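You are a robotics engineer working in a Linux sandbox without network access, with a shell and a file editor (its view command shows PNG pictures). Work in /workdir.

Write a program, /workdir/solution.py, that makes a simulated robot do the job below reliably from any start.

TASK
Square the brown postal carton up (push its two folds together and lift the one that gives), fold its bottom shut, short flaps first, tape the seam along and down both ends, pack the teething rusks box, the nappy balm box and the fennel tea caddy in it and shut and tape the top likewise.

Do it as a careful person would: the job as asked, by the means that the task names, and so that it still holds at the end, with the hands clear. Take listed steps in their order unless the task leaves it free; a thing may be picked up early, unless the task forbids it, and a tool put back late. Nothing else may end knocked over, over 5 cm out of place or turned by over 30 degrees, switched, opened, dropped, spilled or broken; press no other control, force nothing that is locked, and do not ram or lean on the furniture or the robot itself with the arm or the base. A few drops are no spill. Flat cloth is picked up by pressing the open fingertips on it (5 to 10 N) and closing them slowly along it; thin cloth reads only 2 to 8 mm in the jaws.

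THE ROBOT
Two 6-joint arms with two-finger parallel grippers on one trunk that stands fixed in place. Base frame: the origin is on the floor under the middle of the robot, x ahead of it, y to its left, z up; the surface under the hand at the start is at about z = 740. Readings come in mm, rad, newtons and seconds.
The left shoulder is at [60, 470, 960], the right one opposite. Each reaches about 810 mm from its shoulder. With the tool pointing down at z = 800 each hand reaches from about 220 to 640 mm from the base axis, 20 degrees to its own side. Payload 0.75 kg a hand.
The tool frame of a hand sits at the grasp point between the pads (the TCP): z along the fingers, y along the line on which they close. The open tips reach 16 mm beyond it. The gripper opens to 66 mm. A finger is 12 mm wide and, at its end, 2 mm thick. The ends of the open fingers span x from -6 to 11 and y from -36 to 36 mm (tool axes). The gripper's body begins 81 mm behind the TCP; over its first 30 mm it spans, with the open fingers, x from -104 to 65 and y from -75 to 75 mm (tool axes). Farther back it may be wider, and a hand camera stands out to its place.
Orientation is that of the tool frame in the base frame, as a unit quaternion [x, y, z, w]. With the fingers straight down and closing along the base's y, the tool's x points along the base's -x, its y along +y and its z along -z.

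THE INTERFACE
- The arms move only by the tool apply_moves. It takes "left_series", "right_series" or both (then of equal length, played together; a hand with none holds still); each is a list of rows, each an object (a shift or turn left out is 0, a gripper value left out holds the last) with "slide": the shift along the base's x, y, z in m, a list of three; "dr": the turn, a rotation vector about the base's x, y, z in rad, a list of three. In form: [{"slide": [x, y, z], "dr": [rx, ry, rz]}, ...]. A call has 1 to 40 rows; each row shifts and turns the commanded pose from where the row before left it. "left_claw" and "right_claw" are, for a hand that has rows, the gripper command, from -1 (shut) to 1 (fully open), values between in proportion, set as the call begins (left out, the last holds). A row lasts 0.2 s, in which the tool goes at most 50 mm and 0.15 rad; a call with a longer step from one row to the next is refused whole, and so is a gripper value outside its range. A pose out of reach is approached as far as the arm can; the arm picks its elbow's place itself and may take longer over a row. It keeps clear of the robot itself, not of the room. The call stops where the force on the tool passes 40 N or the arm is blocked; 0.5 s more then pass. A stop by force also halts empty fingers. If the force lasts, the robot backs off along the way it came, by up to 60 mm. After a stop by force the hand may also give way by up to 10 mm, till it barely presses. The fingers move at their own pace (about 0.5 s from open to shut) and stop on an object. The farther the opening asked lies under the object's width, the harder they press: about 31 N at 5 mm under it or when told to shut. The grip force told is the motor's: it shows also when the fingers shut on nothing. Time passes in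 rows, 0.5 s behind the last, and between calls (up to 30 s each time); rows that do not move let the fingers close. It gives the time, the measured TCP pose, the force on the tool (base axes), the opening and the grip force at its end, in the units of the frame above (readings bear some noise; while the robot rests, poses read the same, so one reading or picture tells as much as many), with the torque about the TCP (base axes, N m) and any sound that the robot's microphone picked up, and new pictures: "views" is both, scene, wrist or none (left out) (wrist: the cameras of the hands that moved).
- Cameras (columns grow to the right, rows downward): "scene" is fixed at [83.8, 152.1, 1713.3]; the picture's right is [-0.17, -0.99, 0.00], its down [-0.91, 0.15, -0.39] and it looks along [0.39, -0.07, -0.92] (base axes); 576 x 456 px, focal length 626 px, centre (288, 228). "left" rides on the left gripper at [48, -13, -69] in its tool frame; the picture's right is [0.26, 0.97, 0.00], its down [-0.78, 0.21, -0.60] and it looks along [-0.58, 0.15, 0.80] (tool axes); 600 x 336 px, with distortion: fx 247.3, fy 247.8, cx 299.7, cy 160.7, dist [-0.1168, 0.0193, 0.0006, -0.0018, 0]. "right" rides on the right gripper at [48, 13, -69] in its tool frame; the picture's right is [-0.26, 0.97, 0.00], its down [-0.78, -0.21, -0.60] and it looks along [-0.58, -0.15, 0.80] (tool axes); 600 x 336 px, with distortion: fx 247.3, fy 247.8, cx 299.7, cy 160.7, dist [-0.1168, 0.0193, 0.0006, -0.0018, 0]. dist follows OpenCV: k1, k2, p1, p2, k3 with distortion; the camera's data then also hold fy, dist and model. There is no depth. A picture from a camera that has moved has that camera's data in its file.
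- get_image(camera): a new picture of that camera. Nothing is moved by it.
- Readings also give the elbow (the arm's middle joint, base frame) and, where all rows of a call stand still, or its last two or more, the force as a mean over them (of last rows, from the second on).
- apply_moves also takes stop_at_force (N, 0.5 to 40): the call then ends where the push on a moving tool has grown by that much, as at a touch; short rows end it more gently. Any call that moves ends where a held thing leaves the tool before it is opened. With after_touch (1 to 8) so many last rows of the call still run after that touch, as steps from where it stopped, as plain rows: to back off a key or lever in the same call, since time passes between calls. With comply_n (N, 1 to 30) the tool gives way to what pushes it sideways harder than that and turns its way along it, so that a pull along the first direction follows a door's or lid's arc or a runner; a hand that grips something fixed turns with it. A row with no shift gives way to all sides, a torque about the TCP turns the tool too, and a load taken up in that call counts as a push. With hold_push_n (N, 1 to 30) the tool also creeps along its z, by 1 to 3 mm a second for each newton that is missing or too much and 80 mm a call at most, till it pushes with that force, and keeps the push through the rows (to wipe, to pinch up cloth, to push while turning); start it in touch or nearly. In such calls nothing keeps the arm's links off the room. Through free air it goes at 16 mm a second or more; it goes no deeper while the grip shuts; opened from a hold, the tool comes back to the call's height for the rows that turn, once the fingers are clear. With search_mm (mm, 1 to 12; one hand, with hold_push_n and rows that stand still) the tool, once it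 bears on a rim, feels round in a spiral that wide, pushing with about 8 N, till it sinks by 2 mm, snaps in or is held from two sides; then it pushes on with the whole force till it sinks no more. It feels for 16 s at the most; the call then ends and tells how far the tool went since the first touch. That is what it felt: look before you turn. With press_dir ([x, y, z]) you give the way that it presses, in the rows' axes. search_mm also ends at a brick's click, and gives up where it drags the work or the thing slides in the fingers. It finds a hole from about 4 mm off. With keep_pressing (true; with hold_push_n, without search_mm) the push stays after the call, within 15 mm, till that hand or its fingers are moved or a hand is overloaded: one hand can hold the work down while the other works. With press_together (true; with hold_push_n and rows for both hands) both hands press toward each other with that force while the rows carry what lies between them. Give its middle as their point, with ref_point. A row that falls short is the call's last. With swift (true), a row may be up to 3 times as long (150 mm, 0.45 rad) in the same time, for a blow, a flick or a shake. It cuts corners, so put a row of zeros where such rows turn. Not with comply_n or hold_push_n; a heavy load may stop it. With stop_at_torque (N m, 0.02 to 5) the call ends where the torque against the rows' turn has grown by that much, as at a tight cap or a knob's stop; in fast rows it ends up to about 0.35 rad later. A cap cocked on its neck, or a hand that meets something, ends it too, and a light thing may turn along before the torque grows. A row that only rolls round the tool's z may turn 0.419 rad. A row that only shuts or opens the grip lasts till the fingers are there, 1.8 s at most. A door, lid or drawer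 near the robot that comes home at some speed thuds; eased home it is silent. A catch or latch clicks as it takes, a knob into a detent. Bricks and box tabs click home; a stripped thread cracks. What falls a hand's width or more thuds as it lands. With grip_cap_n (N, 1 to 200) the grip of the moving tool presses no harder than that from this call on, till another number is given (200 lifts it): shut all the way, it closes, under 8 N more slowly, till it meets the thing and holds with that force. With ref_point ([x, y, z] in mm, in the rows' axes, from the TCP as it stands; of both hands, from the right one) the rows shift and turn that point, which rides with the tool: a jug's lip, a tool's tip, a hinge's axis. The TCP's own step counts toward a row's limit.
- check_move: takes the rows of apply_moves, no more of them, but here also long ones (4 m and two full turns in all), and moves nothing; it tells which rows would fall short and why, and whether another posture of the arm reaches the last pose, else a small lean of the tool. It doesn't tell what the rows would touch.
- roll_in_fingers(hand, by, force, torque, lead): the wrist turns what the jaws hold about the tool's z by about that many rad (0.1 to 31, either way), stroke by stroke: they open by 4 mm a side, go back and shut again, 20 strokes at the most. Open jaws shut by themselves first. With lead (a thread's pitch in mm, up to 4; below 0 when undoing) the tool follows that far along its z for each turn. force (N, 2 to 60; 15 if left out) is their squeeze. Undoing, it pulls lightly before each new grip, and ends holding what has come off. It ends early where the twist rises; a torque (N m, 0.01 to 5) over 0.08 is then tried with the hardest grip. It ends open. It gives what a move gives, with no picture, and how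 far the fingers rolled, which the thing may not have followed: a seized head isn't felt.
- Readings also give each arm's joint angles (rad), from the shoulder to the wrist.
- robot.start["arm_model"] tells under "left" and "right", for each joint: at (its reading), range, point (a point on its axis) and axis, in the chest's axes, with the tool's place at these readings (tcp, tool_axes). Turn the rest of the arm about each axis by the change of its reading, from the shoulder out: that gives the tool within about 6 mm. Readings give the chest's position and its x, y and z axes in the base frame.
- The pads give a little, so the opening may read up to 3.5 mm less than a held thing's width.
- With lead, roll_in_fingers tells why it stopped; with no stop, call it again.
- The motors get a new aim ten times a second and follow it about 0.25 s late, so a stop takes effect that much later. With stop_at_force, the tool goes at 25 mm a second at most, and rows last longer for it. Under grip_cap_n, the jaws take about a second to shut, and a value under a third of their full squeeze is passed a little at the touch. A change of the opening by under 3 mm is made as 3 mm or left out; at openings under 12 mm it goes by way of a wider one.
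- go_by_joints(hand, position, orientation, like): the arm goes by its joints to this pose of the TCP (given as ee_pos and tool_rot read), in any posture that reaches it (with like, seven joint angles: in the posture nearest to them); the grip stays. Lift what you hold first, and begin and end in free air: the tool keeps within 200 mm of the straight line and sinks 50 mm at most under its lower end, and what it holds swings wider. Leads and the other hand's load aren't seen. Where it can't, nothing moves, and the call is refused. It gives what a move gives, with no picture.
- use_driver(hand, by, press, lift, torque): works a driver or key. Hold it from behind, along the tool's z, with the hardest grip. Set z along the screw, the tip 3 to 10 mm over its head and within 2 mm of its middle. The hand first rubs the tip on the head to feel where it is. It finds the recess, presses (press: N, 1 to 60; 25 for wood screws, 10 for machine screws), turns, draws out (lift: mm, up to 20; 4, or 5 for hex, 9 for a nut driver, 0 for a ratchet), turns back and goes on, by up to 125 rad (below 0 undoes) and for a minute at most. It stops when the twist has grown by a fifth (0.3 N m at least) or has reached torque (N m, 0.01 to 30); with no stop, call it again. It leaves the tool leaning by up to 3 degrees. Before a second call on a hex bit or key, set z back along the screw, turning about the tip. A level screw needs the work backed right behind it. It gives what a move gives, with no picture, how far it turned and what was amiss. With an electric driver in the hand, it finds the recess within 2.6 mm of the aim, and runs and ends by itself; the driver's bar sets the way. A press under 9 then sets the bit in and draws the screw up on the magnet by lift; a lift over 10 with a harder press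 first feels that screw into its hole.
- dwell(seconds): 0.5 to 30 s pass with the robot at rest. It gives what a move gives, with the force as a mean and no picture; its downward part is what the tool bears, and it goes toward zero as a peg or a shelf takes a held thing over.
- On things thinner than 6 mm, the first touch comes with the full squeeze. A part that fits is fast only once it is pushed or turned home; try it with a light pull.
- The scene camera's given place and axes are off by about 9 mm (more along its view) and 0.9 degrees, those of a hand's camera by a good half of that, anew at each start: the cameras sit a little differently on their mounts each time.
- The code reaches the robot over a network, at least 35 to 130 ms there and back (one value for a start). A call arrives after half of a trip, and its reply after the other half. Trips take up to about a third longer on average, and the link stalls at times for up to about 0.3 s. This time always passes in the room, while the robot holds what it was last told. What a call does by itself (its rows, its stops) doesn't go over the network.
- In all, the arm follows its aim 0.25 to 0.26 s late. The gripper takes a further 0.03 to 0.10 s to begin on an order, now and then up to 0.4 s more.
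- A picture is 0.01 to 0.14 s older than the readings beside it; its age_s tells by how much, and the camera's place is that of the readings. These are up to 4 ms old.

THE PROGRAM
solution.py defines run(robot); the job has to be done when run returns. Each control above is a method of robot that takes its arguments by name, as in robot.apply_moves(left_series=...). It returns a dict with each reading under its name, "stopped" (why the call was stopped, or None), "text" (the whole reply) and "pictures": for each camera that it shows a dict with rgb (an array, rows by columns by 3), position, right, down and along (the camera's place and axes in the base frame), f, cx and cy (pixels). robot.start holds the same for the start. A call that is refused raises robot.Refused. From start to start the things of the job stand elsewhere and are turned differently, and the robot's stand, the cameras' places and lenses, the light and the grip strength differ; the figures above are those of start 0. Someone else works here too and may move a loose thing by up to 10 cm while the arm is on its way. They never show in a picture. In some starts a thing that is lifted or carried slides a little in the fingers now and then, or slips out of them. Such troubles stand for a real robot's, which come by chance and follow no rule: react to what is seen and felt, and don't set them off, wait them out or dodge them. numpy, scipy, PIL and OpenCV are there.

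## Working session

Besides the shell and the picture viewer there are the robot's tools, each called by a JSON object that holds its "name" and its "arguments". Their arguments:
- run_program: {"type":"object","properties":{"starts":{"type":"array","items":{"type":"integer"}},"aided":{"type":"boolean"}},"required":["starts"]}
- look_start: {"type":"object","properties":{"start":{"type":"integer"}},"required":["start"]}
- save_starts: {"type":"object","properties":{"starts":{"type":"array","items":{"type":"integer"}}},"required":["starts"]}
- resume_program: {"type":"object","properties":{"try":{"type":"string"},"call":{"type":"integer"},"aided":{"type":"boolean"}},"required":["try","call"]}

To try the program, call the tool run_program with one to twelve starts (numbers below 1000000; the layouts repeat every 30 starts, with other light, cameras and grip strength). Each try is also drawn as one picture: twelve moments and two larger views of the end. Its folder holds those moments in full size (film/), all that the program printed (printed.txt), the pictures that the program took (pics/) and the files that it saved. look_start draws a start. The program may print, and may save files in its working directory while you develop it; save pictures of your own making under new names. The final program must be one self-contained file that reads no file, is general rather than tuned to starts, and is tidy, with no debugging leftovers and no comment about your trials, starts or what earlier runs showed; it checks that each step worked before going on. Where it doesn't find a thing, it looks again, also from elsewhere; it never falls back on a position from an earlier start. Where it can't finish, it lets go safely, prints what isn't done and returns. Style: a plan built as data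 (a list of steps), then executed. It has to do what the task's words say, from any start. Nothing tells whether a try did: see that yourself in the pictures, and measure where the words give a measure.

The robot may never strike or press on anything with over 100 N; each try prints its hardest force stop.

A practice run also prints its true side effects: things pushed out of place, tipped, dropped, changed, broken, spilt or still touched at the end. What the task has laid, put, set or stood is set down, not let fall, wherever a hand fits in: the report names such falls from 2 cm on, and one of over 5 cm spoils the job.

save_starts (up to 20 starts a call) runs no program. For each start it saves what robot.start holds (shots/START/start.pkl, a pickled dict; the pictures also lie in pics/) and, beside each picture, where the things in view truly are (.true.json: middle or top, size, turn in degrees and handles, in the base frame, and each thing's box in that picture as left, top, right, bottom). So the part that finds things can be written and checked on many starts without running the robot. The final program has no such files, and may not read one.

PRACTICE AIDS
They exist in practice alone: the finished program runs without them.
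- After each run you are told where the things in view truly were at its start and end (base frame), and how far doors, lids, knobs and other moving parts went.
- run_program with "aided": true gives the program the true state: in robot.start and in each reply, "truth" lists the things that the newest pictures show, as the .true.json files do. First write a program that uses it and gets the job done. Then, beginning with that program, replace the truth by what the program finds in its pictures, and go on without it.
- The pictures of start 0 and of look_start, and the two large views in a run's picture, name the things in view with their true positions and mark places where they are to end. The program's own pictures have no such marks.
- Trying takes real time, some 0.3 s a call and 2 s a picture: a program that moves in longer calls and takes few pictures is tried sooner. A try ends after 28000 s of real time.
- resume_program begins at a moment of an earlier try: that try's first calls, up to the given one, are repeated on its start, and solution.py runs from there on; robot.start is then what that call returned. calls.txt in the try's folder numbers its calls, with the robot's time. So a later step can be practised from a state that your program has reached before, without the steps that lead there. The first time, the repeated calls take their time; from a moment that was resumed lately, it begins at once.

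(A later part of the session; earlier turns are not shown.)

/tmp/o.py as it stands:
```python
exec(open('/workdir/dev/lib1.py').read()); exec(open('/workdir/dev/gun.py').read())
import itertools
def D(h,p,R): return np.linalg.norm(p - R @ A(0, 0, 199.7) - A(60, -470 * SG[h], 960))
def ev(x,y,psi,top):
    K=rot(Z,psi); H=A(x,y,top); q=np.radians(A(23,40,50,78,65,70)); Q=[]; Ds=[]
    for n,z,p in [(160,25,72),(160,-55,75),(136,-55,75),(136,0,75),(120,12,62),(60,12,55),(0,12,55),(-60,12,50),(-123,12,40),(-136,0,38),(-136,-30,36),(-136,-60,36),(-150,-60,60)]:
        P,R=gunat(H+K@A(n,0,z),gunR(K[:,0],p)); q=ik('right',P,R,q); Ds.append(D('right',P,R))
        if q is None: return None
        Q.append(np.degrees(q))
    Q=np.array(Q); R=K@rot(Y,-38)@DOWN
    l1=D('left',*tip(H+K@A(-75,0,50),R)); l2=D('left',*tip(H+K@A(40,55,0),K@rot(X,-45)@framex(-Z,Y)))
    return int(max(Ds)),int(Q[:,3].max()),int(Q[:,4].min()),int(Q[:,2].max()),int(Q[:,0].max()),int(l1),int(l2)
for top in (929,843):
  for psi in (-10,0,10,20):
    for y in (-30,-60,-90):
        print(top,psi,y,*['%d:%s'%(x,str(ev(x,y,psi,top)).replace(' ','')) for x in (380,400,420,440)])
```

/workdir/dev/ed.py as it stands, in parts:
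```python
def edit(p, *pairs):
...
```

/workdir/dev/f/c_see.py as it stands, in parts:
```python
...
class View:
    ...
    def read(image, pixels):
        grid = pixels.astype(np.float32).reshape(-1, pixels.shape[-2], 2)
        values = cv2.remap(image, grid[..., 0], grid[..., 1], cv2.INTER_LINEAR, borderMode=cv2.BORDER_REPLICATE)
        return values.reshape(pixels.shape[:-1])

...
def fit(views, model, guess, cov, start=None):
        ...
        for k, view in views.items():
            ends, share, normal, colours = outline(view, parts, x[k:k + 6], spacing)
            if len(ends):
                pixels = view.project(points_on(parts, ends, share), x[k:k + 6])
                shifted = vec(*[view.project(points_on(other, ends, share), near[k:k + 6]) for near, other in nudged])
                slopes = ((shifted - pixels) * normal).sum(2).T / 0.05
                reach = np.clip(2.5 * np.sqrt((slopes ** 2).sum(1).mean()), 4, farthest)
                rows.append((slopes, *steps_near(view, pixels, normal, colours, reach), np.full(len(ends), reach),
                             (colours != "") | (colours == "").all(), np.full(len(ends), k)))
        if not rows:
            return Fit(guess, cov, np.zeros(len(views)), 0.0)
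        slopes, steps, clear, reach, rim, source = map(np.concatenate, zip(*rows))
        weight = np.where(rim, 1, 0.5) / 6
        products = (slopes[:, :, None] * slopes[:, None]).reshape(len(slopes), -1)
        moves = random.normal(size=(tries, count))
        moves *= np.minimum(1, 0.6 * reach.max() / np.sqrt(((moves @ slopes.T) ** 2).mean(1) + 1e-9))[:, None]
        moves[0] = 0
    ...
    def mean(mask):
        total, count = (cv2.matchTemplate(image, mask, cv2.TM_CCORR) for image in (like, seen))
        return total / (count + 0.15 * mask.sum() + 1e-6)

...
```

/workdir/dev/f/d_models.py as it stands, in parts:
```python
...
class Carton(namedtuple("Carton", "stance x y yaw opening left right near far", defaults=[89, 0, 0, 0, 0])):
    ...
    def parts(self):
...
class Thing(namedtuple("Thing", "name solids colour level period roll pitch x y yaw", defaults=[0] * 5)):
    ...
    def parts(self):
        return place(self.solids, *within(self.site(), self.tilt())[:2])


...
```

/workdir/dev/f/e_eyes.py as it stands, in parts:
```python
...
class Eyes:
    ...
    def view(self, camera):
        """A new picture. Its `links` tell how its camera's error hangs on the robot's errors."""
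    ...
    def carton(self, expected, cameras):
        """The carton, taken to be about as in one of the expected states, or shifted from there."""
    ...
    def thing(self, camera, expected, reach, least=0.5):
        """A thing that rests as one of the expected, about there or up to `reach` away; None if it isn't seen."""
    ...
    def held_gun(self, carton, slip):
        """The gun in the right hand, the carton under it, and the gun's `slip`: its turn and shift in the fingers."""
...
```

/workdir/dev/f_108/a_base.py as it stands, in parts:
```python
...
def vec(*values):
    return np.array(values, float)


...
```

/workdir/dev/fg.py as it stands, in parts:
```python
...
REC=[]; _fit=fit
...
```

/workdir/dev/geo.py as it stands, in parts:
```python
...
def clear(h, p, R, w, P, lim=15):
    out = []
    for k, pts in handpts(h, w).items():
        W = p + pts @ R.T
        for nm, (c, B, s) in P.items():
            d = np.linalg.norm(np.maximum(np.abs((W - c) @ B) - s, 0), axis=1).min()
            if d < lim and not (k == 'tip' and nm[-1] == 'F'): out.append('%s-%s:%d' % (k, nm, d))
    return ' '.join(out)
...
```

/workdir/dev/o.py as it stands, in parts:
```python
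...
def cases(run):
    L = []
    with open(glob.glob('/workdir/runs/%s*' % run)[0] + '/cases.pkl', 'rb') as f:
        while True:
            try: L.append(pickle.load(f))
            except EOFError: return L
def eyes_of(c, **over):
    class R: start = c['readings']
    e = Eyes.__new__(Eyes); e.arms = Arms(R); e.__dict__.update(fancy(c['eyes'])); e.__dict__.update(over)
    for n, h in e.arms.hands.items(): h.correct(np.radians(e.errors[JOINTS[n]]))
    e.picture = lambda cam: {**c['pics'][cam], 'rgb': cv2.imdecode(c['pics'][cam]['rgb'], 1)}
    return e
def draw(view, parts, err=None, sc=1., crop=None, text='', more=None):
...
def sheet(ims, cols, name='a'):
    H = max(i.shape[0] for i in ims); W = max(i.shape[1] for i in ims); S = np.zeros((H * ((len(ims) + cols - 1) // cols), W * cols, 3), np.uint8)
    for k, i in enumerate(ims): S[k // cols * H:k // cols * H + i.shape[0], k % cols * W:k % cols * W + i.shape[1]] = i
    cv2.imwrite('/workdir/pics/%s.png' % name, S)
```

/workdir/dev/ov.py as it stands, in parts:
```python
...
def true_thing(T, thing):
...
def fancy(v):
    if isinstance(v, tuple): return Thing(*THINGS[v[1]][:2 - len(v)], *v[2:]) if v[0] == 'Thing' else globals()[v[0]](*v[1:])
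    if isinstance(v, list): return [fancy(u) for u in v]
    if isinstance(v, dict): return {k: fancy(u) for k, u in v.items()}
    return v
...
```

{"name": "run_program", "arguments": {"starts": [158,135,164,165,166,167], "aided": true}}

```text
start 158: the program ran to its end; ended at 1141 s after 599 calls; force stops 0; side effects: none; picture: runs/122_start158/film.png
truly, at the start (base frame, mm): brown postal carton middle [434.0, 19.0, 742.0], turned -74.0 degrees; teething rusks box middle [552.0, 276.0, 779.0], turned -96.0 degrees; brown postal carton inside top [391.0, 6.0, 828.0], turned -74.0 degrees; nappy balm box middle [378.0, 293.0, 761.0], turned -92.0 degrees; fennel tea caddy middle [465.0, 284.0, 780.0], turned -96.0 degrees; brown postal carton back bottom flap middle [392.0, -171.0, 752.0], turned to 0.0 degrees (shut 90.0, open 0.0); brown postal carton front bottom flap middle [344.0, -8.0, 742.0], turned to 0.0 degrees (shut 90.0, open 0.0); brown postal carton left bottom flap middle [338.0, 27.0, 749.0], turned to 0.0 degrees (shut 90.0, open 0.0); cream goods tray middle [467.0, 284.0, 747.0], turned -96.0 degrees; brown postal carton back wall middle [482.0, -144.0, 752.0], turned to 178.0 degrees (shut 90.0, open 0.0); brown postal carton left wall middle [424.0, 52.0, 749.0], turned to 2.0 degrees (shut 90.0, open 0.0); brown postal carton back top flap middle [572.0, -118.0, 752.0], turned to 0.0 degrees (shut 90.0, open 0.0); brown postal carton front top flap middle [524.0, 45.0, 742.0], turned to 0.0 degrees (shut 90.0, open 0.0); brown postal carton left top flap middle [510.0, 78.0, 749.0], turned to 0.0 degrees (shut 90.0, open 0.0); red tape gun middle [405.0, -388.0, 769.0], turned 32.0 degrees; postal carton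 leaflet middle [758.0, -88.0, 873.0], turned -80.0 degrees
truly, at the end (base frame, mm): brown postal carton middle [362.0, 18.0, 792.0], turned 13.0 degrees; red tape gun middle [414.0, -386.0, 769.0], turned 33.0 degrees; cream goods tray middle [468.0, 284.0, 747.0], turned -96.0 degrees; brown postal carton back wall middle [406.0, -150.0, 792.0], turned to 92.0 degrees (shut 90.0, open 0.0); brown postal carton back top flap middle [396.0, -108.0, 843.0], turned to 89.9 degrees (shut 90.0, open 0.0); brown postal carton left top flap middle [307.0, -83.0, 839.0], turned to 90.0 degrees (shut 90.0, open 0.0); brown postal carton left wall middle [265.0, -94.0, 792.0], turned to 88.0 degrees (shut 90.0, open 0.0); brown postal carton front top flap middle [371.0, -25.0, 843.0], turned to 90.3 degrees (shut 90.0, open 0.0); brown postal carton right top flap middle [461.0, -50.0, 835.0], turned to 96.1 degrees (shut 90.0, open 0.0); brown postal carton right wall middle [503.0, -39.0, 792.0], turned to 88.0 degrees (shut 90.0, open 0.0)
truly, parts that move: brown postal carton back bottom flap turns from 90 (shut) to 0 (open) degrees: 0 at the start, -33.5 to 90.5 on the way, 90.1 at the end; brown postal carton front bottom flap turns from 90 (shut) to 0 (open) degrees: 0 at the start, -32.6 to 90.5 on the way, 90 at the end; brown postal carton left bottom flap turns from 90 (shut) to 0 (open) degrees: 0 at the start, -0.1 to 158.2 on the way, 89.8 at the end; brown postal carton back wall turns from 90 (shut) to 0 (open) degrees: 178 at the start, 45 to 178 on the way, 92 at the end; brown postal carton left wall turns from 90 (shut) to 0 (open) degrees: 2 at the start, 2 to 135 on the way, 88 at the end; brown postal carton back top flap turns from 90 (shut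) to 0 (open) degrees: 0 at the start, -52.3 to 90.4 on the way, 89.9 at the end; brown postal carton front top flap turns from 90 (shut) to 0 (open) degrees: 0 at the start, -49 to 90.3 on the way, 90.3 at the end; brown postal carton left top flap turns from 90 (shut) to 0 (open) degrees: 0 at the start, 0 to 94.5 on the way, 90 at the end
The carton is packed and taped.

start 135: the program ran to its end; ended at 1113 s after 595 calls; force stops 0; side effects: none; picture: runs/122_start135/film.png
truly, at the start (base frame, mm): brown postal carton middle [384.0, 46.0, 742.0], turned -107.0 degrees; teething rusks box middle [507.0, 283.0, 779.0], turned -93.0 degrees; brown postal carton inside top [341.0, 59.0, 828.0], turned -107.0 degrees; nappy balm box middle [332.0, 292.0, 761.0], turned -89.0 degrees; fennel tea caddy middle [420.0, 287.0, 780.0], turned -93.0 degrees; brown postal carton back wall middle [334.0, -116.0, 752.0], turned to 178.0 degrees (shut 90.0, open 0.0); brown postal carton back bottom flap middle [244.0, -89.0, 752.0], turned to 0.0 degrees (shut 90.0, open 0.0); brown postal carton back top flap middle [423.0, -144.0, 752.0], turned to 0.0 degrees (shut 90.0, open 0.0); brown postal carton left wall middle [394.0, 79.0, 749.0], turned to 2.0 degrees (shut 90.0, open 0.0); cream goods tray middle [422.0, 287.0, 747.0], turned -93.0 degrees; brown postal carton front bottom flap middle [294.0, 73.0, 742.0], turned to 0.0 degrees (shut 90.0, open 0.0); brown postal carton front top flap middle [473.0, 18.0, 742.0], turned to 0.0 degrees (shut 90.0, open 0.0); brown postal carton left bottom flap middle [308.0, 106.0, 749.0], turned to 0.0 degrees (shut 90.0, open 0.0); brown postal carton left top flap middle [480.0, 53.0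, 749.0], turned to 0.0 degrees (shut 90.0, open 0.0); red tape gun middle [403.0, -384.0, 769.0], turned 1.0 degrees; postal carton leaflet middle [762.0, -12.0, 873.0], turned -100.0 degrees
truly, at the end (base frame, mm): brown postal carton middle [370.0, 19.0, 792.0], turned 12.0 degrees; red tape gun middle [410.0, -382.0, 769.0], turned 1.0 degrees; cream goods tray middle [422.0, 287.0, 747.0], turned -93.0 degrees; brown postal carton back wall middle [413.0, -149.0, 792.0], turned to 92.3 degrees (shut 90.0, open 0.0); brown postal carton back top flap middle [404.0, -107.0, 843.0], turned to 89.9 degrees (shut 90.0, open 0.0); brown postal carton left top flap middle [314.0, -80.0, 839.0], turned to 90.0 degrees (shut 90.0, open 0.0); brown postal carton left wall middle [273.0, -91.0, 792.0], turned to 87.7 degrees (shut 90.0, open 0.0); brown postal carton front top flap middle [379.0, -23.0, 843.0], turned to 90.3 degrees (shut 90.0, open 0.0); brown postal carton right top flap middle [469.0, -50.0, 835.0], turned to 95.5 degrees (shut 90.0, open 0.0); brown postal carton right wall middle [511.0, -39.0, 792.0], turned to 87.7 degrees (shut 90.0, open 0.0)
truly, parts that move: brown postal carton back wall turns from 90 (shut) to 0 (open) degrees: 178 at the start, 48.7 to 178 on the way, 92.3 at the end; brown postal carton back bottom flap turns from 90 (shut) to 0 (open) degrees: 0 at the start, -32.3 to 90.4 on the way, 90.1 at the end; brown postal carton back top flap turns from 90 (shut) to 0 (open) degrees: 0 at the start, -51.8 to 90.4 on the way, 89.9 at the end; brown postal carton left wall turns from 90 (shut) to 0 (open) degrees: 2 at the start, 2 to 131.3 on the way, 87.7 at the end; brown postal carton front bottom flap turns from 90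 (shut) to 0 (open) degrees: 0 at the start, -31.7 to 90.4 on the way, 90 at the end; brown postal carton front top flap turns from 90 (shut) to 0 (open) degrees: 0 at the start, -50.8 to 90.3 on the way, 90.3 at the end; brown postal carton left bottom flap turns from 90 (shut) to 0 (open) degrees: 0 at the start, -1.3 to 157.6 on the way, 89.8 at the end; brown postal carton left top flap turns from 90 (shut) to 0 (open) degrees: 0 at the start, -0.7 to 92.4 on the way, 90 at the end
The carton is packed and taped.

start 164: the program ran to its end; ended at 1117 s after 595 calls; force stops 0; side effects: none; picture: runs/122_start164/film.png
truly, at the start (base frame, mm): brown postal carton middle [383.0, 43.0, 742.0], turned -88.0 degrees; teething rusks box middle [513.0, 339.0, 779.0], turned -89.0 degrees; brown postal carton inside top [338.0, 42.0, 828.0], turned -88.0 degrees; nappy balm box middle [338.0, 336.0, 761.0], turned -85.0 degrees; fennel tea caddy middle [426.0, 337.0, 780.0], turned -89.0 degrees; brown postal carton front bottom flap middle [289.0, 40.0, 742.0], turned to 0.0 degrees (shut 90.0, open 0.0); brown postal carton left bottom flap middle [292.0, 76.0, 749.0], turned to 0.0 degrees (shut 90.0, open 0.0); brown postal carton back bottom flap middle [294.0, -129.0, 752.0], turned to 0.0 degrees (shut 90.0, open 0.0); brown postal carton left wall middle [381.0, 79.0, 749.0], turned to 2.0 degrees (shut 90.0, open 0.0); brown postal carton back wall middle [388.0, -126.0, 752.0], turned to 178.0 degrees (shut 90.0, open 0.0); cream goods tray middle [428.0, 337.0, 747.0], turned -89.0 degrees; brown postal carton front top flap middle [476.0, 46.0, 742.0], turned to 0.0 degrees (shut 90.0, open 0.0); brown postal carton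 left top flap middle [471.0, 81.0, 749.0], turned to 0.0 degrees (shut 90.0, open 0.0); brown postal carton back top flap middle [482.0, -123.0, 752.0], turned to 0.0 degrees (shut 90.0, open 0.0)
truly, at the end (base frame, mm): brown postal carton middle [357.0, 23.0, 792.0], turned 13.0 degrees; red tape gun middle [459.0, -371.0, 769.0], turned 12.0 degrees; cream goods tray middle [428.0, 337.0, 747.0], turned -89.0 degrees; brown postal carton back wall middle [402.0, -145.0, 792.0], turned to 92.0 degrees (shut 90.0, open 0.0); brown postal carton back top flap middle [392.0, -103.0, 843.0], turned to 89.9 degrees (shut 90.0, open 0.0); brown postal carton left top flap middle [303.0, -78.0, 839.0], turned to 90.0 degrees (shut 90.0, open 0.0); brown postal carton left wall middle [261.0, -89.0, 792.0], turned to 88.0 degrees (shut 90.0, open 0.0); brown postal carton front top flap middle [367.0, -20.0, 843.0], turned to 90.3 degrees (shut 90.0, open 0.0); brown postal carton right top flap middle [457.0, -45.0, 835.0], turned to 95.5 degrees (shut 90.0, open 0.0); brown postal carton right wall middle [498.0, -34.0, 792.0], turned to 88.0 degrees (shut 90.0, open 0.0)
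truly, parts that move: brown postal carton front bottom flap turns from 90 (shut) to 0 (open) degrees: 0 at the start, -30.9 to 90.5 on the way, 90.1 at the end; brown postal carton left bottom flap turns from 90 (shut) to 0 (open) degrees: 0 at the start, -0.9 to 157.4 on the way, 89.8 at the end; brown postal carton back bottom flap turns from 90 (shut) to 0 (open) degrees: 0 at the start, -31.3 to 90.5 on the way, 90 at the end; brown postal carton left wall turns from 90 (shut) to 0 (open) degrees: 2 at the start, 2 to 132.7 on the way, 88 at the end; brown postal carton back wall turns from 90 (shut) to 0 (open) degrees: 178 at the start, 47.3 to 178 on the way, 92 at the end; brown postal carton front top flap turns from 90 (shut) to 0 (open) degrees: 0 at the start, -51 to 90.3 on the way, 90.3 at the end; brown postal carton left top flap turns from 90 (shut) to 0 (open) degrees: 0 at the start, -1.5 to 92.5 on the way, 90 at the end; brown postal carton back top flap turns from 90 (shut) to 0 (open) degrees: 0 at the start, -50.9 to 90.4 on the way, 89.9 at the end
The carton is packed and taped.

start 165: the program ran to its end; ended at 1172 s after 634 calls; force stops 0; side effects: none; picture: runs/122_start165/film.png
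truly, at the start (base frame, mm): brown postal carton middle [384.0, 46.0, 742.0], turned -107.0 degrees; teething rusks box middle [507.0, 283.0, 779.0], turned -93.0 degrees; brown postal carton inside top [341.0, 59.0, 828.0], turned -107.0 degrees; nappy balm box middle [332.0, 292.0, 761.0], turned -89.0 degrees; fennel tea caddy middle [420.0, 287.0, 780.0], turned -93.0 degrees; brown postal carton front bottom flap middle [294.0, 73.0, 742.0], turned to 0.0 degrees (shut 90.0, open 0.0); brown postal carton back bottom flap middle [244.0, -89.0, 752.0], turned to 0.0 degrees (shut 90.0, open 0.0); brown postal carton left bottom flap middle [308.0, 106.0, 749.0], turned to 0.0 degrees (shut 90.0, open 0.0); brown postal carton back wall middle [334.0, -116.0, 752.0], turned to 178.0 degrees (shut 90.0, open 0.0); brown postal carton left wall middle [394.0, 79.0, 749.0], turned to 2.0 degrees (shut 90.0, open 0.0); brown postal carton front top flap middle [473.0, 18.0, 742.0], turned to 0.0 degrees (shut 90.0, open 0.0); brown postal carton back top flap middle [423.0, -144.0, 752.0], turned to 0.0 degrees (shut 90.0, open 0.0); brown postal carton left top flap middle [480.0, 53.0, 749.0], turned to 0.0 degrees (shut 90.0, open 0.0); cream goods tray middle [422.0, 287.0, 747.0], turned -93.0 degrees
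truly, at the end (base frame, mm): brown postal carton middle [370.0, 17.0, 792.0], turned 12.0 degrees; red tape gun middle [417.0, -382.0, 769.0], turned 0.0 degrees; cream goods tray middle [422.0, 287.0, 747.0], turned -93.0 degrees; brown postal carton back wall middle [414.0, -151.0, 792.0], turned to 92.2 degrees (shut 90.0, open 0.0); brown postal carton back top flap middle [405.0, -109.0, 843.0], turned to 89.9 degrees (shut 90.0, open 0.0); brown postal carton left top flap middle [315.0, -82.0, 839.0], turned to 90.0 degrees (shut 90.0, open 0.0); brown postal carton left wall middle [273.0, -93.0, 792.0], turned to 87.8 degrees (shut 90.0, open 0.0); brown postal carton front top flap middle [380.0, -25.0, 843.0], turned to 90.3 degrees (shut 90.0, open 0.0); brown postal carton right top flap middle [470.0, -52.0, 835.0], turned to 95.9 degrees (shut 90.0, open 0.0); brown postal carton right wall middle [511.0, -41.0, 792.0], turned to 87.8 degrees (shut 90.0, open 0.0)
truly, parts that move: brown postal carton front bottom flap turns from 90 (shut) to 0 (open) degrees: 0 at the start, -32 to 90.4 on the way, 90.1 at the end; brown postal carton back bottom flap turns from 90 (shut) to 0 (open) degrees: 0 at the start, -31.9 to 90.4 on the way, 90.1 at the end; brown postal carton left bottom flap turns from 90 (shut) to 0 (open) degrees: 0 at the start, -0.9 to 157.4 on the way, 89.8 at the end; brown postal carton back wall turns from 90 (shut) to 0 (open) degrees: 178 at the start, 48.3 to 178 on the way, 92.2 at the end; brown postal carton left wall turns from 90 (shut) to 0 (open) degrees: 2 at the start, 2 to 131.7 on the way, 87.8 at the end; brown postal carton front top flap turns from 90 (shut) to 0 (open) degrees: 0 at the start, -49.4 to 90.3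 on the way, 90.3 at the end; brown postal carton back top flap turns from 90 (shut) to 0 (open) degrees: 0 at the start, -51.8 to 90.4 on the way, 89.9 at the end; brown postal carton left top flap turns from 90 (shut) to 0 (open) degrees: 0 at the start, -0.6 to 92.4 on the way, 90 at the end
The carton is packed and taped.

start 166: the program ran to its end; ended at 1264 s after 694 calls; force stops 0; side effects: none; picture: runs/122_start166/film.png
truly, at the start (base frame, mm): brown postal carton middle [427.0, 43.0, 742.0], turned -76.0 degrees; teething rusks box middle [517.0, 290.0, 779.0], turned -96.0 degrees; brown postal carton inside top [384.0, 33.0, 828.0], turned -76.0 degrees; nappy balm box middle [343.0, 308.0, 761.0], turned -92.0 degrees; fennel tea caddy middle [430.0, 299.0, 780.0], turned -96.0 degrees; brown postal carton back bottom flap middle [377.0, -144.0, 752.0], turned to 0.0 degrees (shut 90.0, open 0.0); brown postal carton front bottom flap middle [336.0, 21.0, 742.0], turned to 0.0 degrees (shut 90.0, open 0.0); brown postal carton left bottom flap middle [331.0, 56.0, 749.0], turned to 0.0 degrees (shut 90.0, open 0.0); brown postal carton back wall middle [468.0, -121.0, 752.0], turned to 178.0 degrees (shut 90.0, open 0.0); brown postal carton left wall middle [418.0, 78.0, 749.0], turned to 2.0 degrees (shut 90.0, open 0.0); brown postal carton back top flap middle [559.0, -99.0, 752.0], turned to 0.0 degrees (shut 90.0, open 0.0); brown postal carton front top flap middle [518.0, 66.0, 742.0], turned to 0.0 degrees (shut 90.0, open 0.0); brown postal carton left top flap middle [506.0, 99.0, 749.0], turned to 0.0 degrees (shut 90.0, open 0.0); cream goods tray middle [432.0, 299.0, 747.0], turned -96.0 degrees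; red tape gun middle [524.0, -358.0, 769.0], turned 15.0 degrees
truly, at the end (base frame, mm): brown postal carton middle [364.0, 21.0, 792.0], turned 14.0 degrees; cream goods tray middle [432.0, 299.0, 747.0], turned -96.0 degrees; brown postal carton back wall middle [408.0, -147.0, 792.0], turned to 91.1 degrees (shut 90.0, open 0.0); brown postal carton back top flap middle [398.0, -105.0, 843.0], turned to 89.8 degrees (shut 90.0, open 0.0); brown postal carton left top flap middle [309.0, -81.0, 839.0], turned to 90.0 degrees (shut 90.0, open 0.0); red tape gun middle [544.0, -356.0, 769.0], turned 12.0 degrees; brown postal carton left wall middle [268.0, -92.0, 792.0], turned to 88.9 degrees (shut 90.0, open 0.0); brown postal carton front top flap middle [374.0, -21.0, 843.0], turned to 90.3 degrees (shut 90.0, open 0.0); brown postal carton right top flap middle [463.0, -45.0, 835.0], turned to 95.7 degrees (shut 90.0, open 0.0); brown postal carton right wall middle [504.0, -34.0, 792.0], turned to 88.9 degrees (shut 90.0, open 0.0)
truly, parts that move: brown postal carton back bottom flap turns from 90 (shut) to 0 (open) degrees: 0 at the start, -31.6 to 90.6 on the way, 90.1 at the end; brown postal carton front bottom flap turns from 90 (shut) to 0 (open) degrees: 0 at the start, -31.2 to 90.6 on the way, 90 at the end; brown postal carton left bottom flap turns from 90 (shut) to 0 (open) degrees: 0 at the start, -0.3 to 156.9 on the way, 89.8 at the end; brown postal carton back wall turns from 90 (shut) to 0 (open) degrees: 178 at the start, 45 to 178 on the way, 91.1 at the end; brown postal carton left wall turns from 90 (shut) to 0 (open) degrees: 2 at the start, 2 to 135 on the way, 88.9 at the end; brown postal carton back top flap turns from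 90 (shut) to 0 (open) degrees: 0 at the start, -51.2 to 90.4 on the way, 89.8 at the end; brown postal carton front top flap turns from 90 (shut) to 0 (open) degrees: 0 at the start, -56.9 to 90.3 on the way, 90.3 at the end; brown postal carton left top flap turns from 90 (shut) to 0 (open) degrees: 0 at the start, -0.3 to 92.6 on the way, 90 at the end
Trying to pack the fennel tea caddy: the fingers don't get round the fennel tea caddy.
The carton is packed and taped.

start 167: the program ran to its end; ended at 1108 s after 591 calls; force stops 0; side effects: none; picture: runs/122_start167/film.png
truly, at the start (base frame, mm): brown postal carton middle [399.0, 21.0, 742.0], turned -79.0 degrees; teething rusks box middle [460.0, 330.0, 779.0], turned -74.0 degrees; brown postal carton inside top [355.0, 12.0, 828.0], turned -79.0 degrees; nappy balm box middle [292.0, 281.0, 761.0], turned -70.0 degrees; fennel tea caddy middle [376.0, 306.0, 780.0], turned -74.0 degrees; brown postal carton front bottom flap middle [307.0, 3.0, 742.0], turned to 0.0 degrees (shut 90.0, open 0.0); brown postal carton left bottom flap middle [304.0, 38.0, 749.0], turned to 0.0 degrees (shut 90.0, open 0.0); brown postal carton left wall middle [392.0, 55.0, 749.0], turned to 2.0 degrees (shut 90.0, open 0.0); brown postal carton back bottom flap middle [339.0, -164.0, 752.0], turned to 0.0 degrees (shut 90.0, open 0.0); brown postal carton back wall middle [431.0, -146.0, 752.0], turned to 178.0 degrees (shut 90.0, open 0.0); brown postal carton front top flap middle [491.0, 39.0, 742.0], turned to 0.0 degrees (shut 90.0, open 0.0); brown postal carton left top flap middle [480.0, 73.0, 749.0], turned to 0.0 degrees (shut 90.0, open 0.0); cream goods tray middle [378.0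, 306.0, 747.0], turned -74.0 degrees; brown postal carton back top flap middle [523.0, -128.0, 752.0], turned to 0.0 degrees (shut 90.0, open 0.0); red tape gun middle [505.0, -390.0, 769.0], turned 6.0 degrees
truly, at the end (base frame, mm): brown postal carton middle [362.0, 16.0, 792.0], turned 13.0 degrees; cream goods tray middle [378.0, 306.0, 747.0], turned -74.0 degrees; brown postal carton back wall middle [407.0, -152.0, 792.0], turned to 92.3 degrees (shut 90.0, open 0.0); brown postal carton back top flap middle [398.0, -110.0, 843.0], turned to 89.9 degrees (shut 90.0, open 0.0); red tape gun middle [511.0, -389.0, 769.0], turned 6.0 degrees; brown postal carton left top flap middle [308.0, -84.0, 839.0], turned to 90.0 degrees (shut 90.0, open 0.0); brown postal carton left wall middle [266.0, -96.0, 792.0], turned to 87.7 degrees (shut 90.0, open 0.0); brown postal carton front top flap middle [372.0, -26.0, 843.0], turned to 90.3 degrees (shut 90.0, open 0.0); brown postal carton right top flap middle [462.0, -52.0, 835.0], turned to 95.7 degrees (shut 90.0, open 0.0); brown postal carton right wall middle [504.0, -41.0, 792.0], turned to 87.7 degrees (shut 90.0, open 0.0)
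truly, parts that move: brown postal carton front bottom flap turns from 90 (shut) to 0 (open) degrees: 0 at the start, -32 to 90.4 on the way, 90 at the end; brown postal carton left bottom flap turns from 90 (shut) to 0 (open) degrees: 0 at the start, -0.4 to 155.6 on the way, 89.8 at the end; brown postal carton left wall turns from 90 (shut) to 0 (open) degrees: 2 at the start, 2 to 131.6 on the way, 87.7 at the end; brown postal carton back bottom flap turns from 90 (shut) to 0 (open) degrees: 0 at the start, -32.8 to 90.4 on the way, 90.1 at the end; brown postal carton back wall turns from 90 (shut) to 0 (open) degrees: 178 at the start, 48.4 to 178 on the way, 92.3 at the end; brown postal carton front top flap turns from 90 (shut) to 0 (open) degrees: 0 at the start, -49.6 to 90.3 on the way, 90.3 at the end; brown postal carton left top flap turns from 90 (shut) to 0 (open) degrees: 0 at the start, -0.4 to 95 on the way, 90 at the end; brown postal carton back top flap turns from 90 (shut) to 0 (open) degrees: 0 at the start, -50.7 to 90.4 on the way, 89.9 at the end
The carton is packed and taped.
```

```bash
cd /workdir; grep -n -A42 "===== 16" runs/122_start166/log.txt | head -60 | cut -c1-110; grep -h "tape gun" runs/122_start166/log.txt | cut -c1-110
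```

```text
97:===== 16 pack call 386 t737
98-389 fennel t [430 299 -90] err [5.9 -6.2 0. ]
99-392 fennel t [430 299 -90] err [5.4 -7.7 0. ]
100-394 fennel t [430 299 -90] err [3.5 -6.8 0. ]
101-396 fennel t [430 299 -90] UNSEEN
102-400 fennel t [430 299 -90] err [4. -4.9 0. ]
103-403 fennel t [430 299 -90] err [4.5 -6.4 0. ]
104-405 fennel t [430 299 -90] err [3.2 -5.9 0. ]
105-407 fennel t [430 299 -90] UNSEEN
106-411 fennel t [430 299 -90] err [2.3 -4. 0. ]
107-414 fennel t [430 299 -90] err [3.4 -5.6 0. ]
108-416 fennel t [430 299 -90] err [2.5 -5.4 0. ]
109-418 fennel t [430 299 -90] UNSEEN
110-TROUBLE the fingers don't get round the fennel tea caddy
111-430 carton 3 upright [375 54 0 89 -25 -24 0 0] err [-1.2 -5.1 -0.2] [0 1 0 0 1] 4.4s
112-433 carton 3 upright [375 54 0 89 -25 -24 0 0] err [-1.3 -5.2 -0.2] [0 1 0 0 1] 3.9s
113-436 carton 3 upright [375 54 0 89 -25 -24 0 0] err [-1.6 -5.4 -0.3] [0 1 -1 0 1] 4.0s
114-439 carton 3 upright [375 54 0 89 -25 -24 0 0] err [-1.9 -5.5 -0.3] [0 1 -1 0 0] 4.0s
115-442 carton 3 upright [375 54 0 89 -25 -24 0 0] err [-2.1 -5.5 -0.3] [0 1 -1 0 0] 3.9s
116:===== 16 pack call 442 t798
117-445 fennel t [430 299 -90] err [0.8 -5.9 0. ]
118-448 fennel t [430 299 -90] err [2.2 -6.5 0. ]
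119-450 fennel t [430 299 -90] err [2.1 -6.3 0. ]
120-452 fennel t [430 299 -90] err [2. -7.1 0. ]
121-457 carton 1 upright [369 29 -5 89 -29 -24 0 0] err [-2.5 -4. -0.1] [0 1 0 1 -1] 0.3s
122-462 carton 1 upright [370 29 -5 89 -29 -24 0 0] err [-2.3 -4.3 -0.1] [0 1 0 1 -1] 0.3s
123-466 COLOUR kraft median 0.28 64 of 64
124-===== 17 slide call 467 t863
125-473 carton 3 upright [369 29 -5 89 -29 -24 0 0] err [-2. -5.4 -0.2] [0 0 0 1 -1] 0.9s
126-479 carton 1 upright [360 -49 -25 89 -29 -24 0 0] err [-1.5 -4.4 -0.1] [1 1 -1 0 0] 0.3s
127-===== 18 fold_top_short_flaps call 479 t882
128-484 carton 3 upright [360 -49 -25 89 -29 -24 0 0] err [-0.9 -4.6 -0.1] [0 1 -1 -1 -1] 0.8s
129-493 carton 3 upright [362 -50 -25 89 -29 -24 55 96] err [-1.6 -4.3 -0.3] [0 1 -1 0 -1] 2.4s
130-===== 19 slide call 493 t924
131-499 carton 3 upright [362 -50 -25 89 -29 -24 55 96] err [-1.3 -3.7 -0.3] [0 0 0 0 -1] 0.9s
132-505 carton 1 upright [387 -65 13 89 -28 -23 55 96] err [-0.3 -4.4 -0.4] [0 0 1 0 0] 0.3s
133-===== 20 fold_top_long_flaps call 505 t950
134-510 carton 3 upright [387 -65 13 89 -28 -23 55 96] err [-1.3 -4.1 -0.2] [0 -1 0 0 -2] 0.9s
135-===== 21 hold_shut call 518 t987
136-529 carton 2 upright [387 -63 13 89 90 90 90 96] err [1.9 -3.8 -0.2] [0 0 0 2 -4] 2.1s
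137-===== 22 tape_seam call 529 t1016
138-532 tape gun [538 -352 14] err [-2.4 -5.9 -0.9]
139-535 tape gun [538 -352 14] err [-2.6 -6.2 -0.8]
140-537 tape gun [538 -352 14] err [-4.6 -6.2 -0.6]
141-539 tape gun [538 -352 14] err [-2.9 -5.8 -0.8]
142-546 T [160 50 56] (0, 0) > [162 -101 51] p56 e [-2 -3 2] M0.2 w22 D492
143-550 T [160 40 56] > [161 8 38] p56 e [-3 -4 2] M0.1 w22 D499
144-554 T [158 -44 58] > [159 4 -51] p59 e [-1 -5 4] M0.2 w22 D487
145-558 T [150 -46 58] > [154 3 -46] p58 e [-2 -2 4] M0.2 w22 D478
146-562 T [135 -46 77] (-3, 0) > [136 8 -50] p76 e [-2 -3 2] M-0.5 w23 D537
147-566 T [135 -46 78] (-4, 0) > [135 5 -50] p77 e [0 -2 2] M-0.6 w23 D544
148-570 T [135 -46 79] (-5, 0) > [135 9 -50] p78 e [0 -6 1] M-0.6 w24 D550
149-574 T [135 -46 80] (-6, 0) > [134 8 -50] p79 e [1 -5 1] M-0.7 w25 D554 rip
150-578 T [135 -28 80] (-6.8, 0) > [132 6 -35] p79 e [4 -5 1] M-0.8 w26 D558 rip
151-582 T [135 -6 78] (-6.8, 0) > [135 9 -14] p76 e [1 -5 2] M-0.4 w26 D554
152-586 T [135 -6 78] (-8.3, 0) > [134 9 -13] p75 e [3 -5 1] M-0.9 w27 D553 rip
153-590 T [132 20 66] > [137 8 10] p66 e [-8 -7 -1] M0.3 w22 D500
154-594 T [108 20 66] > [115 7 12] p65 e [1 -5 -1] M0.3 w22 D479
155-598 T [102 11 66] (-1.5, -8) > [104 4 10] p63 e [2 -3 0] M-0.6 w23 D470 rip
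156-602 T [78 11 66] (-1.5, -8) > [88 0 11] p62 e [-1 -6 0] M-0.5 w23 D448 rip
148 tape gun [524 -358 15] err [-3.9 -2.5 -0.6]
151 tape gun [524 -358 15] err [-4.5 -3.8 -0.7]
153 tape gun [524 -358 15] err [-6.1 -3.5 -0.6]
155 tape gun [524 -358 15] err [-4.4 -3.5 -0.6]
299 tape gun [538 -352 14] err [-6.6 -8.6 -0.6] roll 0 0 (0, 769.0, 769.0)
532 tape gun [538 -352 14] err [-2.4 -5.9 -0.9]
535 tape gun [538 -352 14] err [-2.6 -6.2 -0.8]
537 tape gun [538 -352 14] err [-4.6 -6.2 -0.6]
539 tape gun [538 -352 14] err [-2.9 -5.8 -0.8]
687 tape gun [544 -356 12] err [-12.1 -7.9 -0.3] roll 0 0 (0, 769.0, 769.0)
```

```bash
cd /workdir; cat > /tmp/t.py <<'E'
exec(open('/workdir/dev/fg.py').read())
ims=[]
for C in cases('122_start166'):
    if C['kind']!='thing' or C['n'] not in (394,396,407,452): continue
    e=eyes_of(C); A=fancy(C['args']); REC.clear()
    r=e.thing('left',A[1],A[2],0.0); b=max(REC,key=lambda f:f.score)
    print(C['n'],vec(*r[-3:]),'f%.2f s%.1f'%(b.found[0],b.score), [('%.2f'%f.found[0], '%.1f'%f.score) for f in REC])
    v=eyes_of(C).view('left'); ims.append(draw(v,r.parts(),err=b.x[3:9],text=C['n']))
sheet(ims,2)
E
python3 /tmp/t.py
```

```text
394 [433.5 292.2 -90. ] f0.80 s5.2 [('0.80', '5.2'), ('0.75', '5.2'), ('0.75', '5.2')]
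396 [433.3 291.9 -90. ] f0.00 s3.6 [('0.00', '3.6'), ('0.00', '-5.6'), ('0.00', '0.0')]
407 [432.9 292.3 -90. ] f0.00 s2.8 [('0.00', '2.8'), ('0.00', '2.4'), ('0.00', '2.4')]
452 [432.  291.9 -90. ] f0.29 s3.2 [('0.29', '3.2'), ('0.29', '3.2'), ('0.29', '3.2')]
```

View /workdir/pics/a.png

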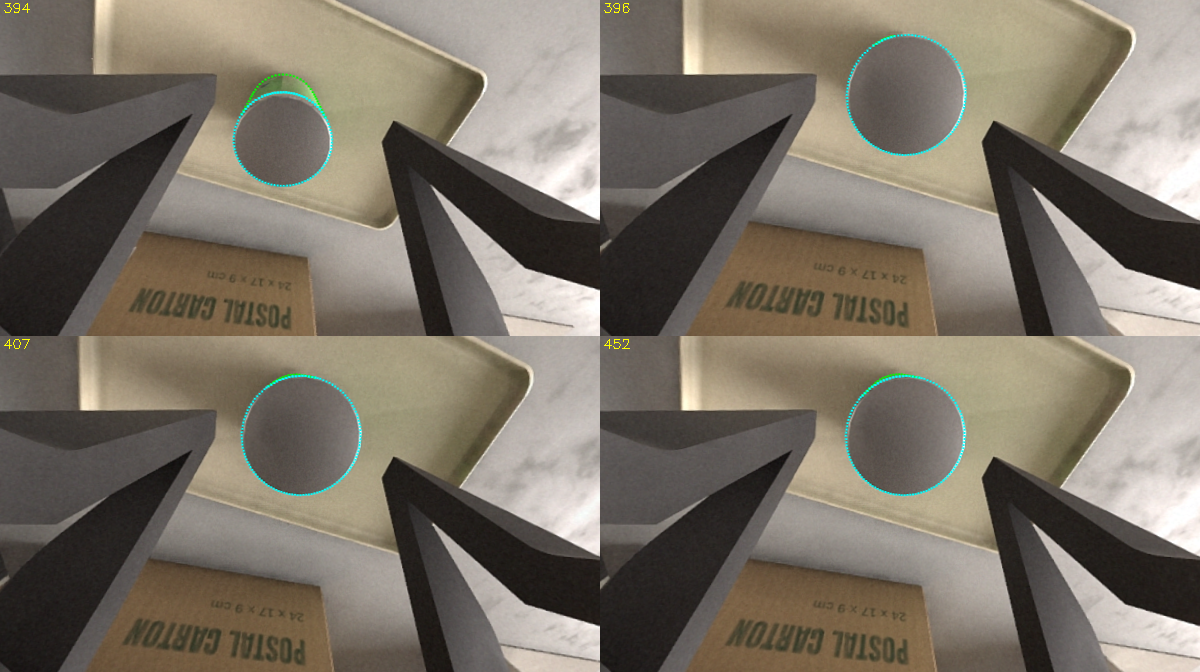

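```bash
cd /workdir; cat > /tmp/e.py <<'E'
exec(open('dev/ed.py').read())
edit('c_see.py', '(colours != "") | (colours == "").all(), np.full', '(colours != "") | ((colours != "").mean() < 0.25), np.full')
E
python3 /tmp/e.py; cat > /tmp/t.py <<'E'
exec(open('/workdir/dev/fg.py').read())
from collections import defaultdict
D=defaultdict(list)
for run in sorted(os.path.basename(d) for d in glob.glob('/workdir/runs/122_*')+glob.glob('/workdir/runs/108_*')):
    k=defaultdict(int)
    for C in cases(run):
        if C['kind']!='thing': continue
        A=fancy(C['args']); ex=A[1] if isinstance(A[1],list) else [A[1]]
        if ex[0].name=='tape gun': continue
        k[ex[0].name]=0 if A[2]>200 else k[ex[0].name]+1
        e=eyes_of(C); REC.clear(); r=e.thing(A[0],ex,A[2],0.0); b=max(REC,key=lambda f:f.score); t=true_thing(C['T'],ex[0])
        D[ex[0].name,k[ex[0].name]].append((b.found[0],np.hypot(r.x-t.x,r.y-t.y) if t else np.nan))
for key,v in sorted(D.items()):
    v=np.array(v); print(key,len(v),'f min',np.sort(v[:,0])[:4].round(2).tolist(),'med %.2f'%np.median(v[:,0]),'err max %.1f'%np.nanmax(v[:,1]))
E
python3 /tmp/t.py; awk 'length>120{print FILENAME": "FNR}' dev/f/*.py
```

```text
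('fennel tea caddy', 0) 20 f min [0.83, 0.83, 0.85, 0.87] med 0.88 err max 12.1
('fennel tea caddy', 1) 20 f min [0.68, 0.75, 0.8, 0.8] med 0.80 err max 12.0
('fennel tea caddy', 2) 20 f min [0.79, 0.85, 0.88, 0.88] med 0.92 err max 10.5
('fennel tea caddy', 3) 20 f min [0.68, 0.82, 0.83, 0.86] med 0.89 err max 10.6
('nappy balm box', 0) 17 f min [0.92, 0.92, 0.94, 0.94] med 1.00 err max 12.8
('nappy balm box', 1) 17 f min [1.0, 1.0, 1.0, 1.0] med 1.00 err max 12.3
('nappy balm box', 2) 17 f min [0.98, 1.0, 1.0, 1.0] med 1.00 err max 12.0
('nappy balm box', 3) 17 f min [1.0, 1.0, 1.0, 1.0] med 1.00 err max 11.4
('teething rusks box', 0) 17 f min [0.83, 1.0, 1.0, 1.0] med 1.00 err max 16.4
('teething rusks box', 1) 17 f min [0.92, 0.94, 0.98, 0.98] med 1.00 err max 12.5
('teething rusks box', 2) 17 f min [0.9, 0.9, 0.92, 0.93] med 0.98 err max 12.1
('teething rusks box', 3) 17 f min [0.96, 0.98, 0.99, 0.99] med 1.00 err max 12.9
```

```bash
cd /workdir; cat > /tmp/t.py <<'E'
exec(open('/workdir/dev/fg.py').read())
from collections import defaultdict
D=defaultdict(list)
for run in sorted(os.path.basename(d) for d in glob.glob('/workdir/runs/10[3-7]_*') if os.path.exists(d+'/cases.pkl')):
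    k=defaultdict(int)
    for C in cases(run):
        if C['kind']!='thing': continue
        A=fancy(C['args']); ex=A[1] if isinstance(A[1],list) else [A[1]]
        k[ex[0].name]=0 if A[2]>200 else k[ex[0].name]+1
        if k[ex[0].name]<2: continue
        e=eyes_of(C); REC.clear(); r=e.thing(A[0],ex,A[2],0.0); b=max(REC,key=lambda f:f.score); t=true_thing(C['T'],ex[0])
        D[ex[0].name,k[ex[0].name]].append((b.found[0],np.hypot(r.x-t.x,r.y-t.y) if t else np.nan))
for key,v in sorted(D.items()):
    v=np.array(v); print(key,len(v),'f min',np.sort(v[:,0])[:4].round(2).tolist(),'med %.2f'%np.median(v[:,0]),'err max %.1f'%np.nanmax(v[:,1]))
E
cat > /tmp/t2.py <<'E'
exec(open('/workdir/dev/o.py').read())
from collections import Counter
N=Counter(); _o=outline
def outline(*a):
    r=_o(*a)
    if len(r[0]): N[kind, 0<(r[3]!='').mean()<.25]+=1
    return r
for run in ('122_start166','122_start164'):
    for C in cases(run):
        kind=C['kind']; e=eyes_of(C); A=fancy(C['args']); n=N[kind,True]
        if kind=='carton': e.carton(*A)
        elif kind=='held': e.held_gun(*A)
        if N[kind,True]>n: print(C['n'],C['step'],N[kind,True]-n,end='; ')
print(N)
E
python3 /tmp/t.py & python3 /tmp/t2.py; wait
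```

```text
('fennel tea caddy', 2) 14 f min [0.71, 0.88, 0.89, 0.89] med 0.93 err max 11.1
('fennel tea caddy', 3) 6 f min [0.87, 0.92, 0.92, 0.92] med 0.92 err max 5.1
('nappy balm box', 2) 21 f min [0.39, 0.4, 0.41, 0.96] med 1.00 err max 12.3
('nappy balm box', 3) 7 f min [0.97, 1.0, 1.0, 1.0] med 1.00 err max 4.8
('tape gun', 2) 24 f min [0.61, 0.62, 0.62, 0.65] med 0.68 err max 8.1
('tape gun', 3) 6 f min [0.54, 0.58, 0.59, 0.64] med 0.62 err max 7.6
('teething rusks box', 2) 15 f min [0.86, 0.9, 0.91, 0.98] med 0.99 err max 11.4
('teething rusks box', 3) 6 f min [0.99, 1.0, 1.0, 1.0] med 1.00 err max 5.6
325 set_upright 6; Counter({('held', np.False_): 4284, ('carton', np.False_): 1582, ('carton', np.True_): 6})
```

```bash
cd /workdir; cp -r dev/f dev/f_123; dev/B
```

```text
(no output)
```

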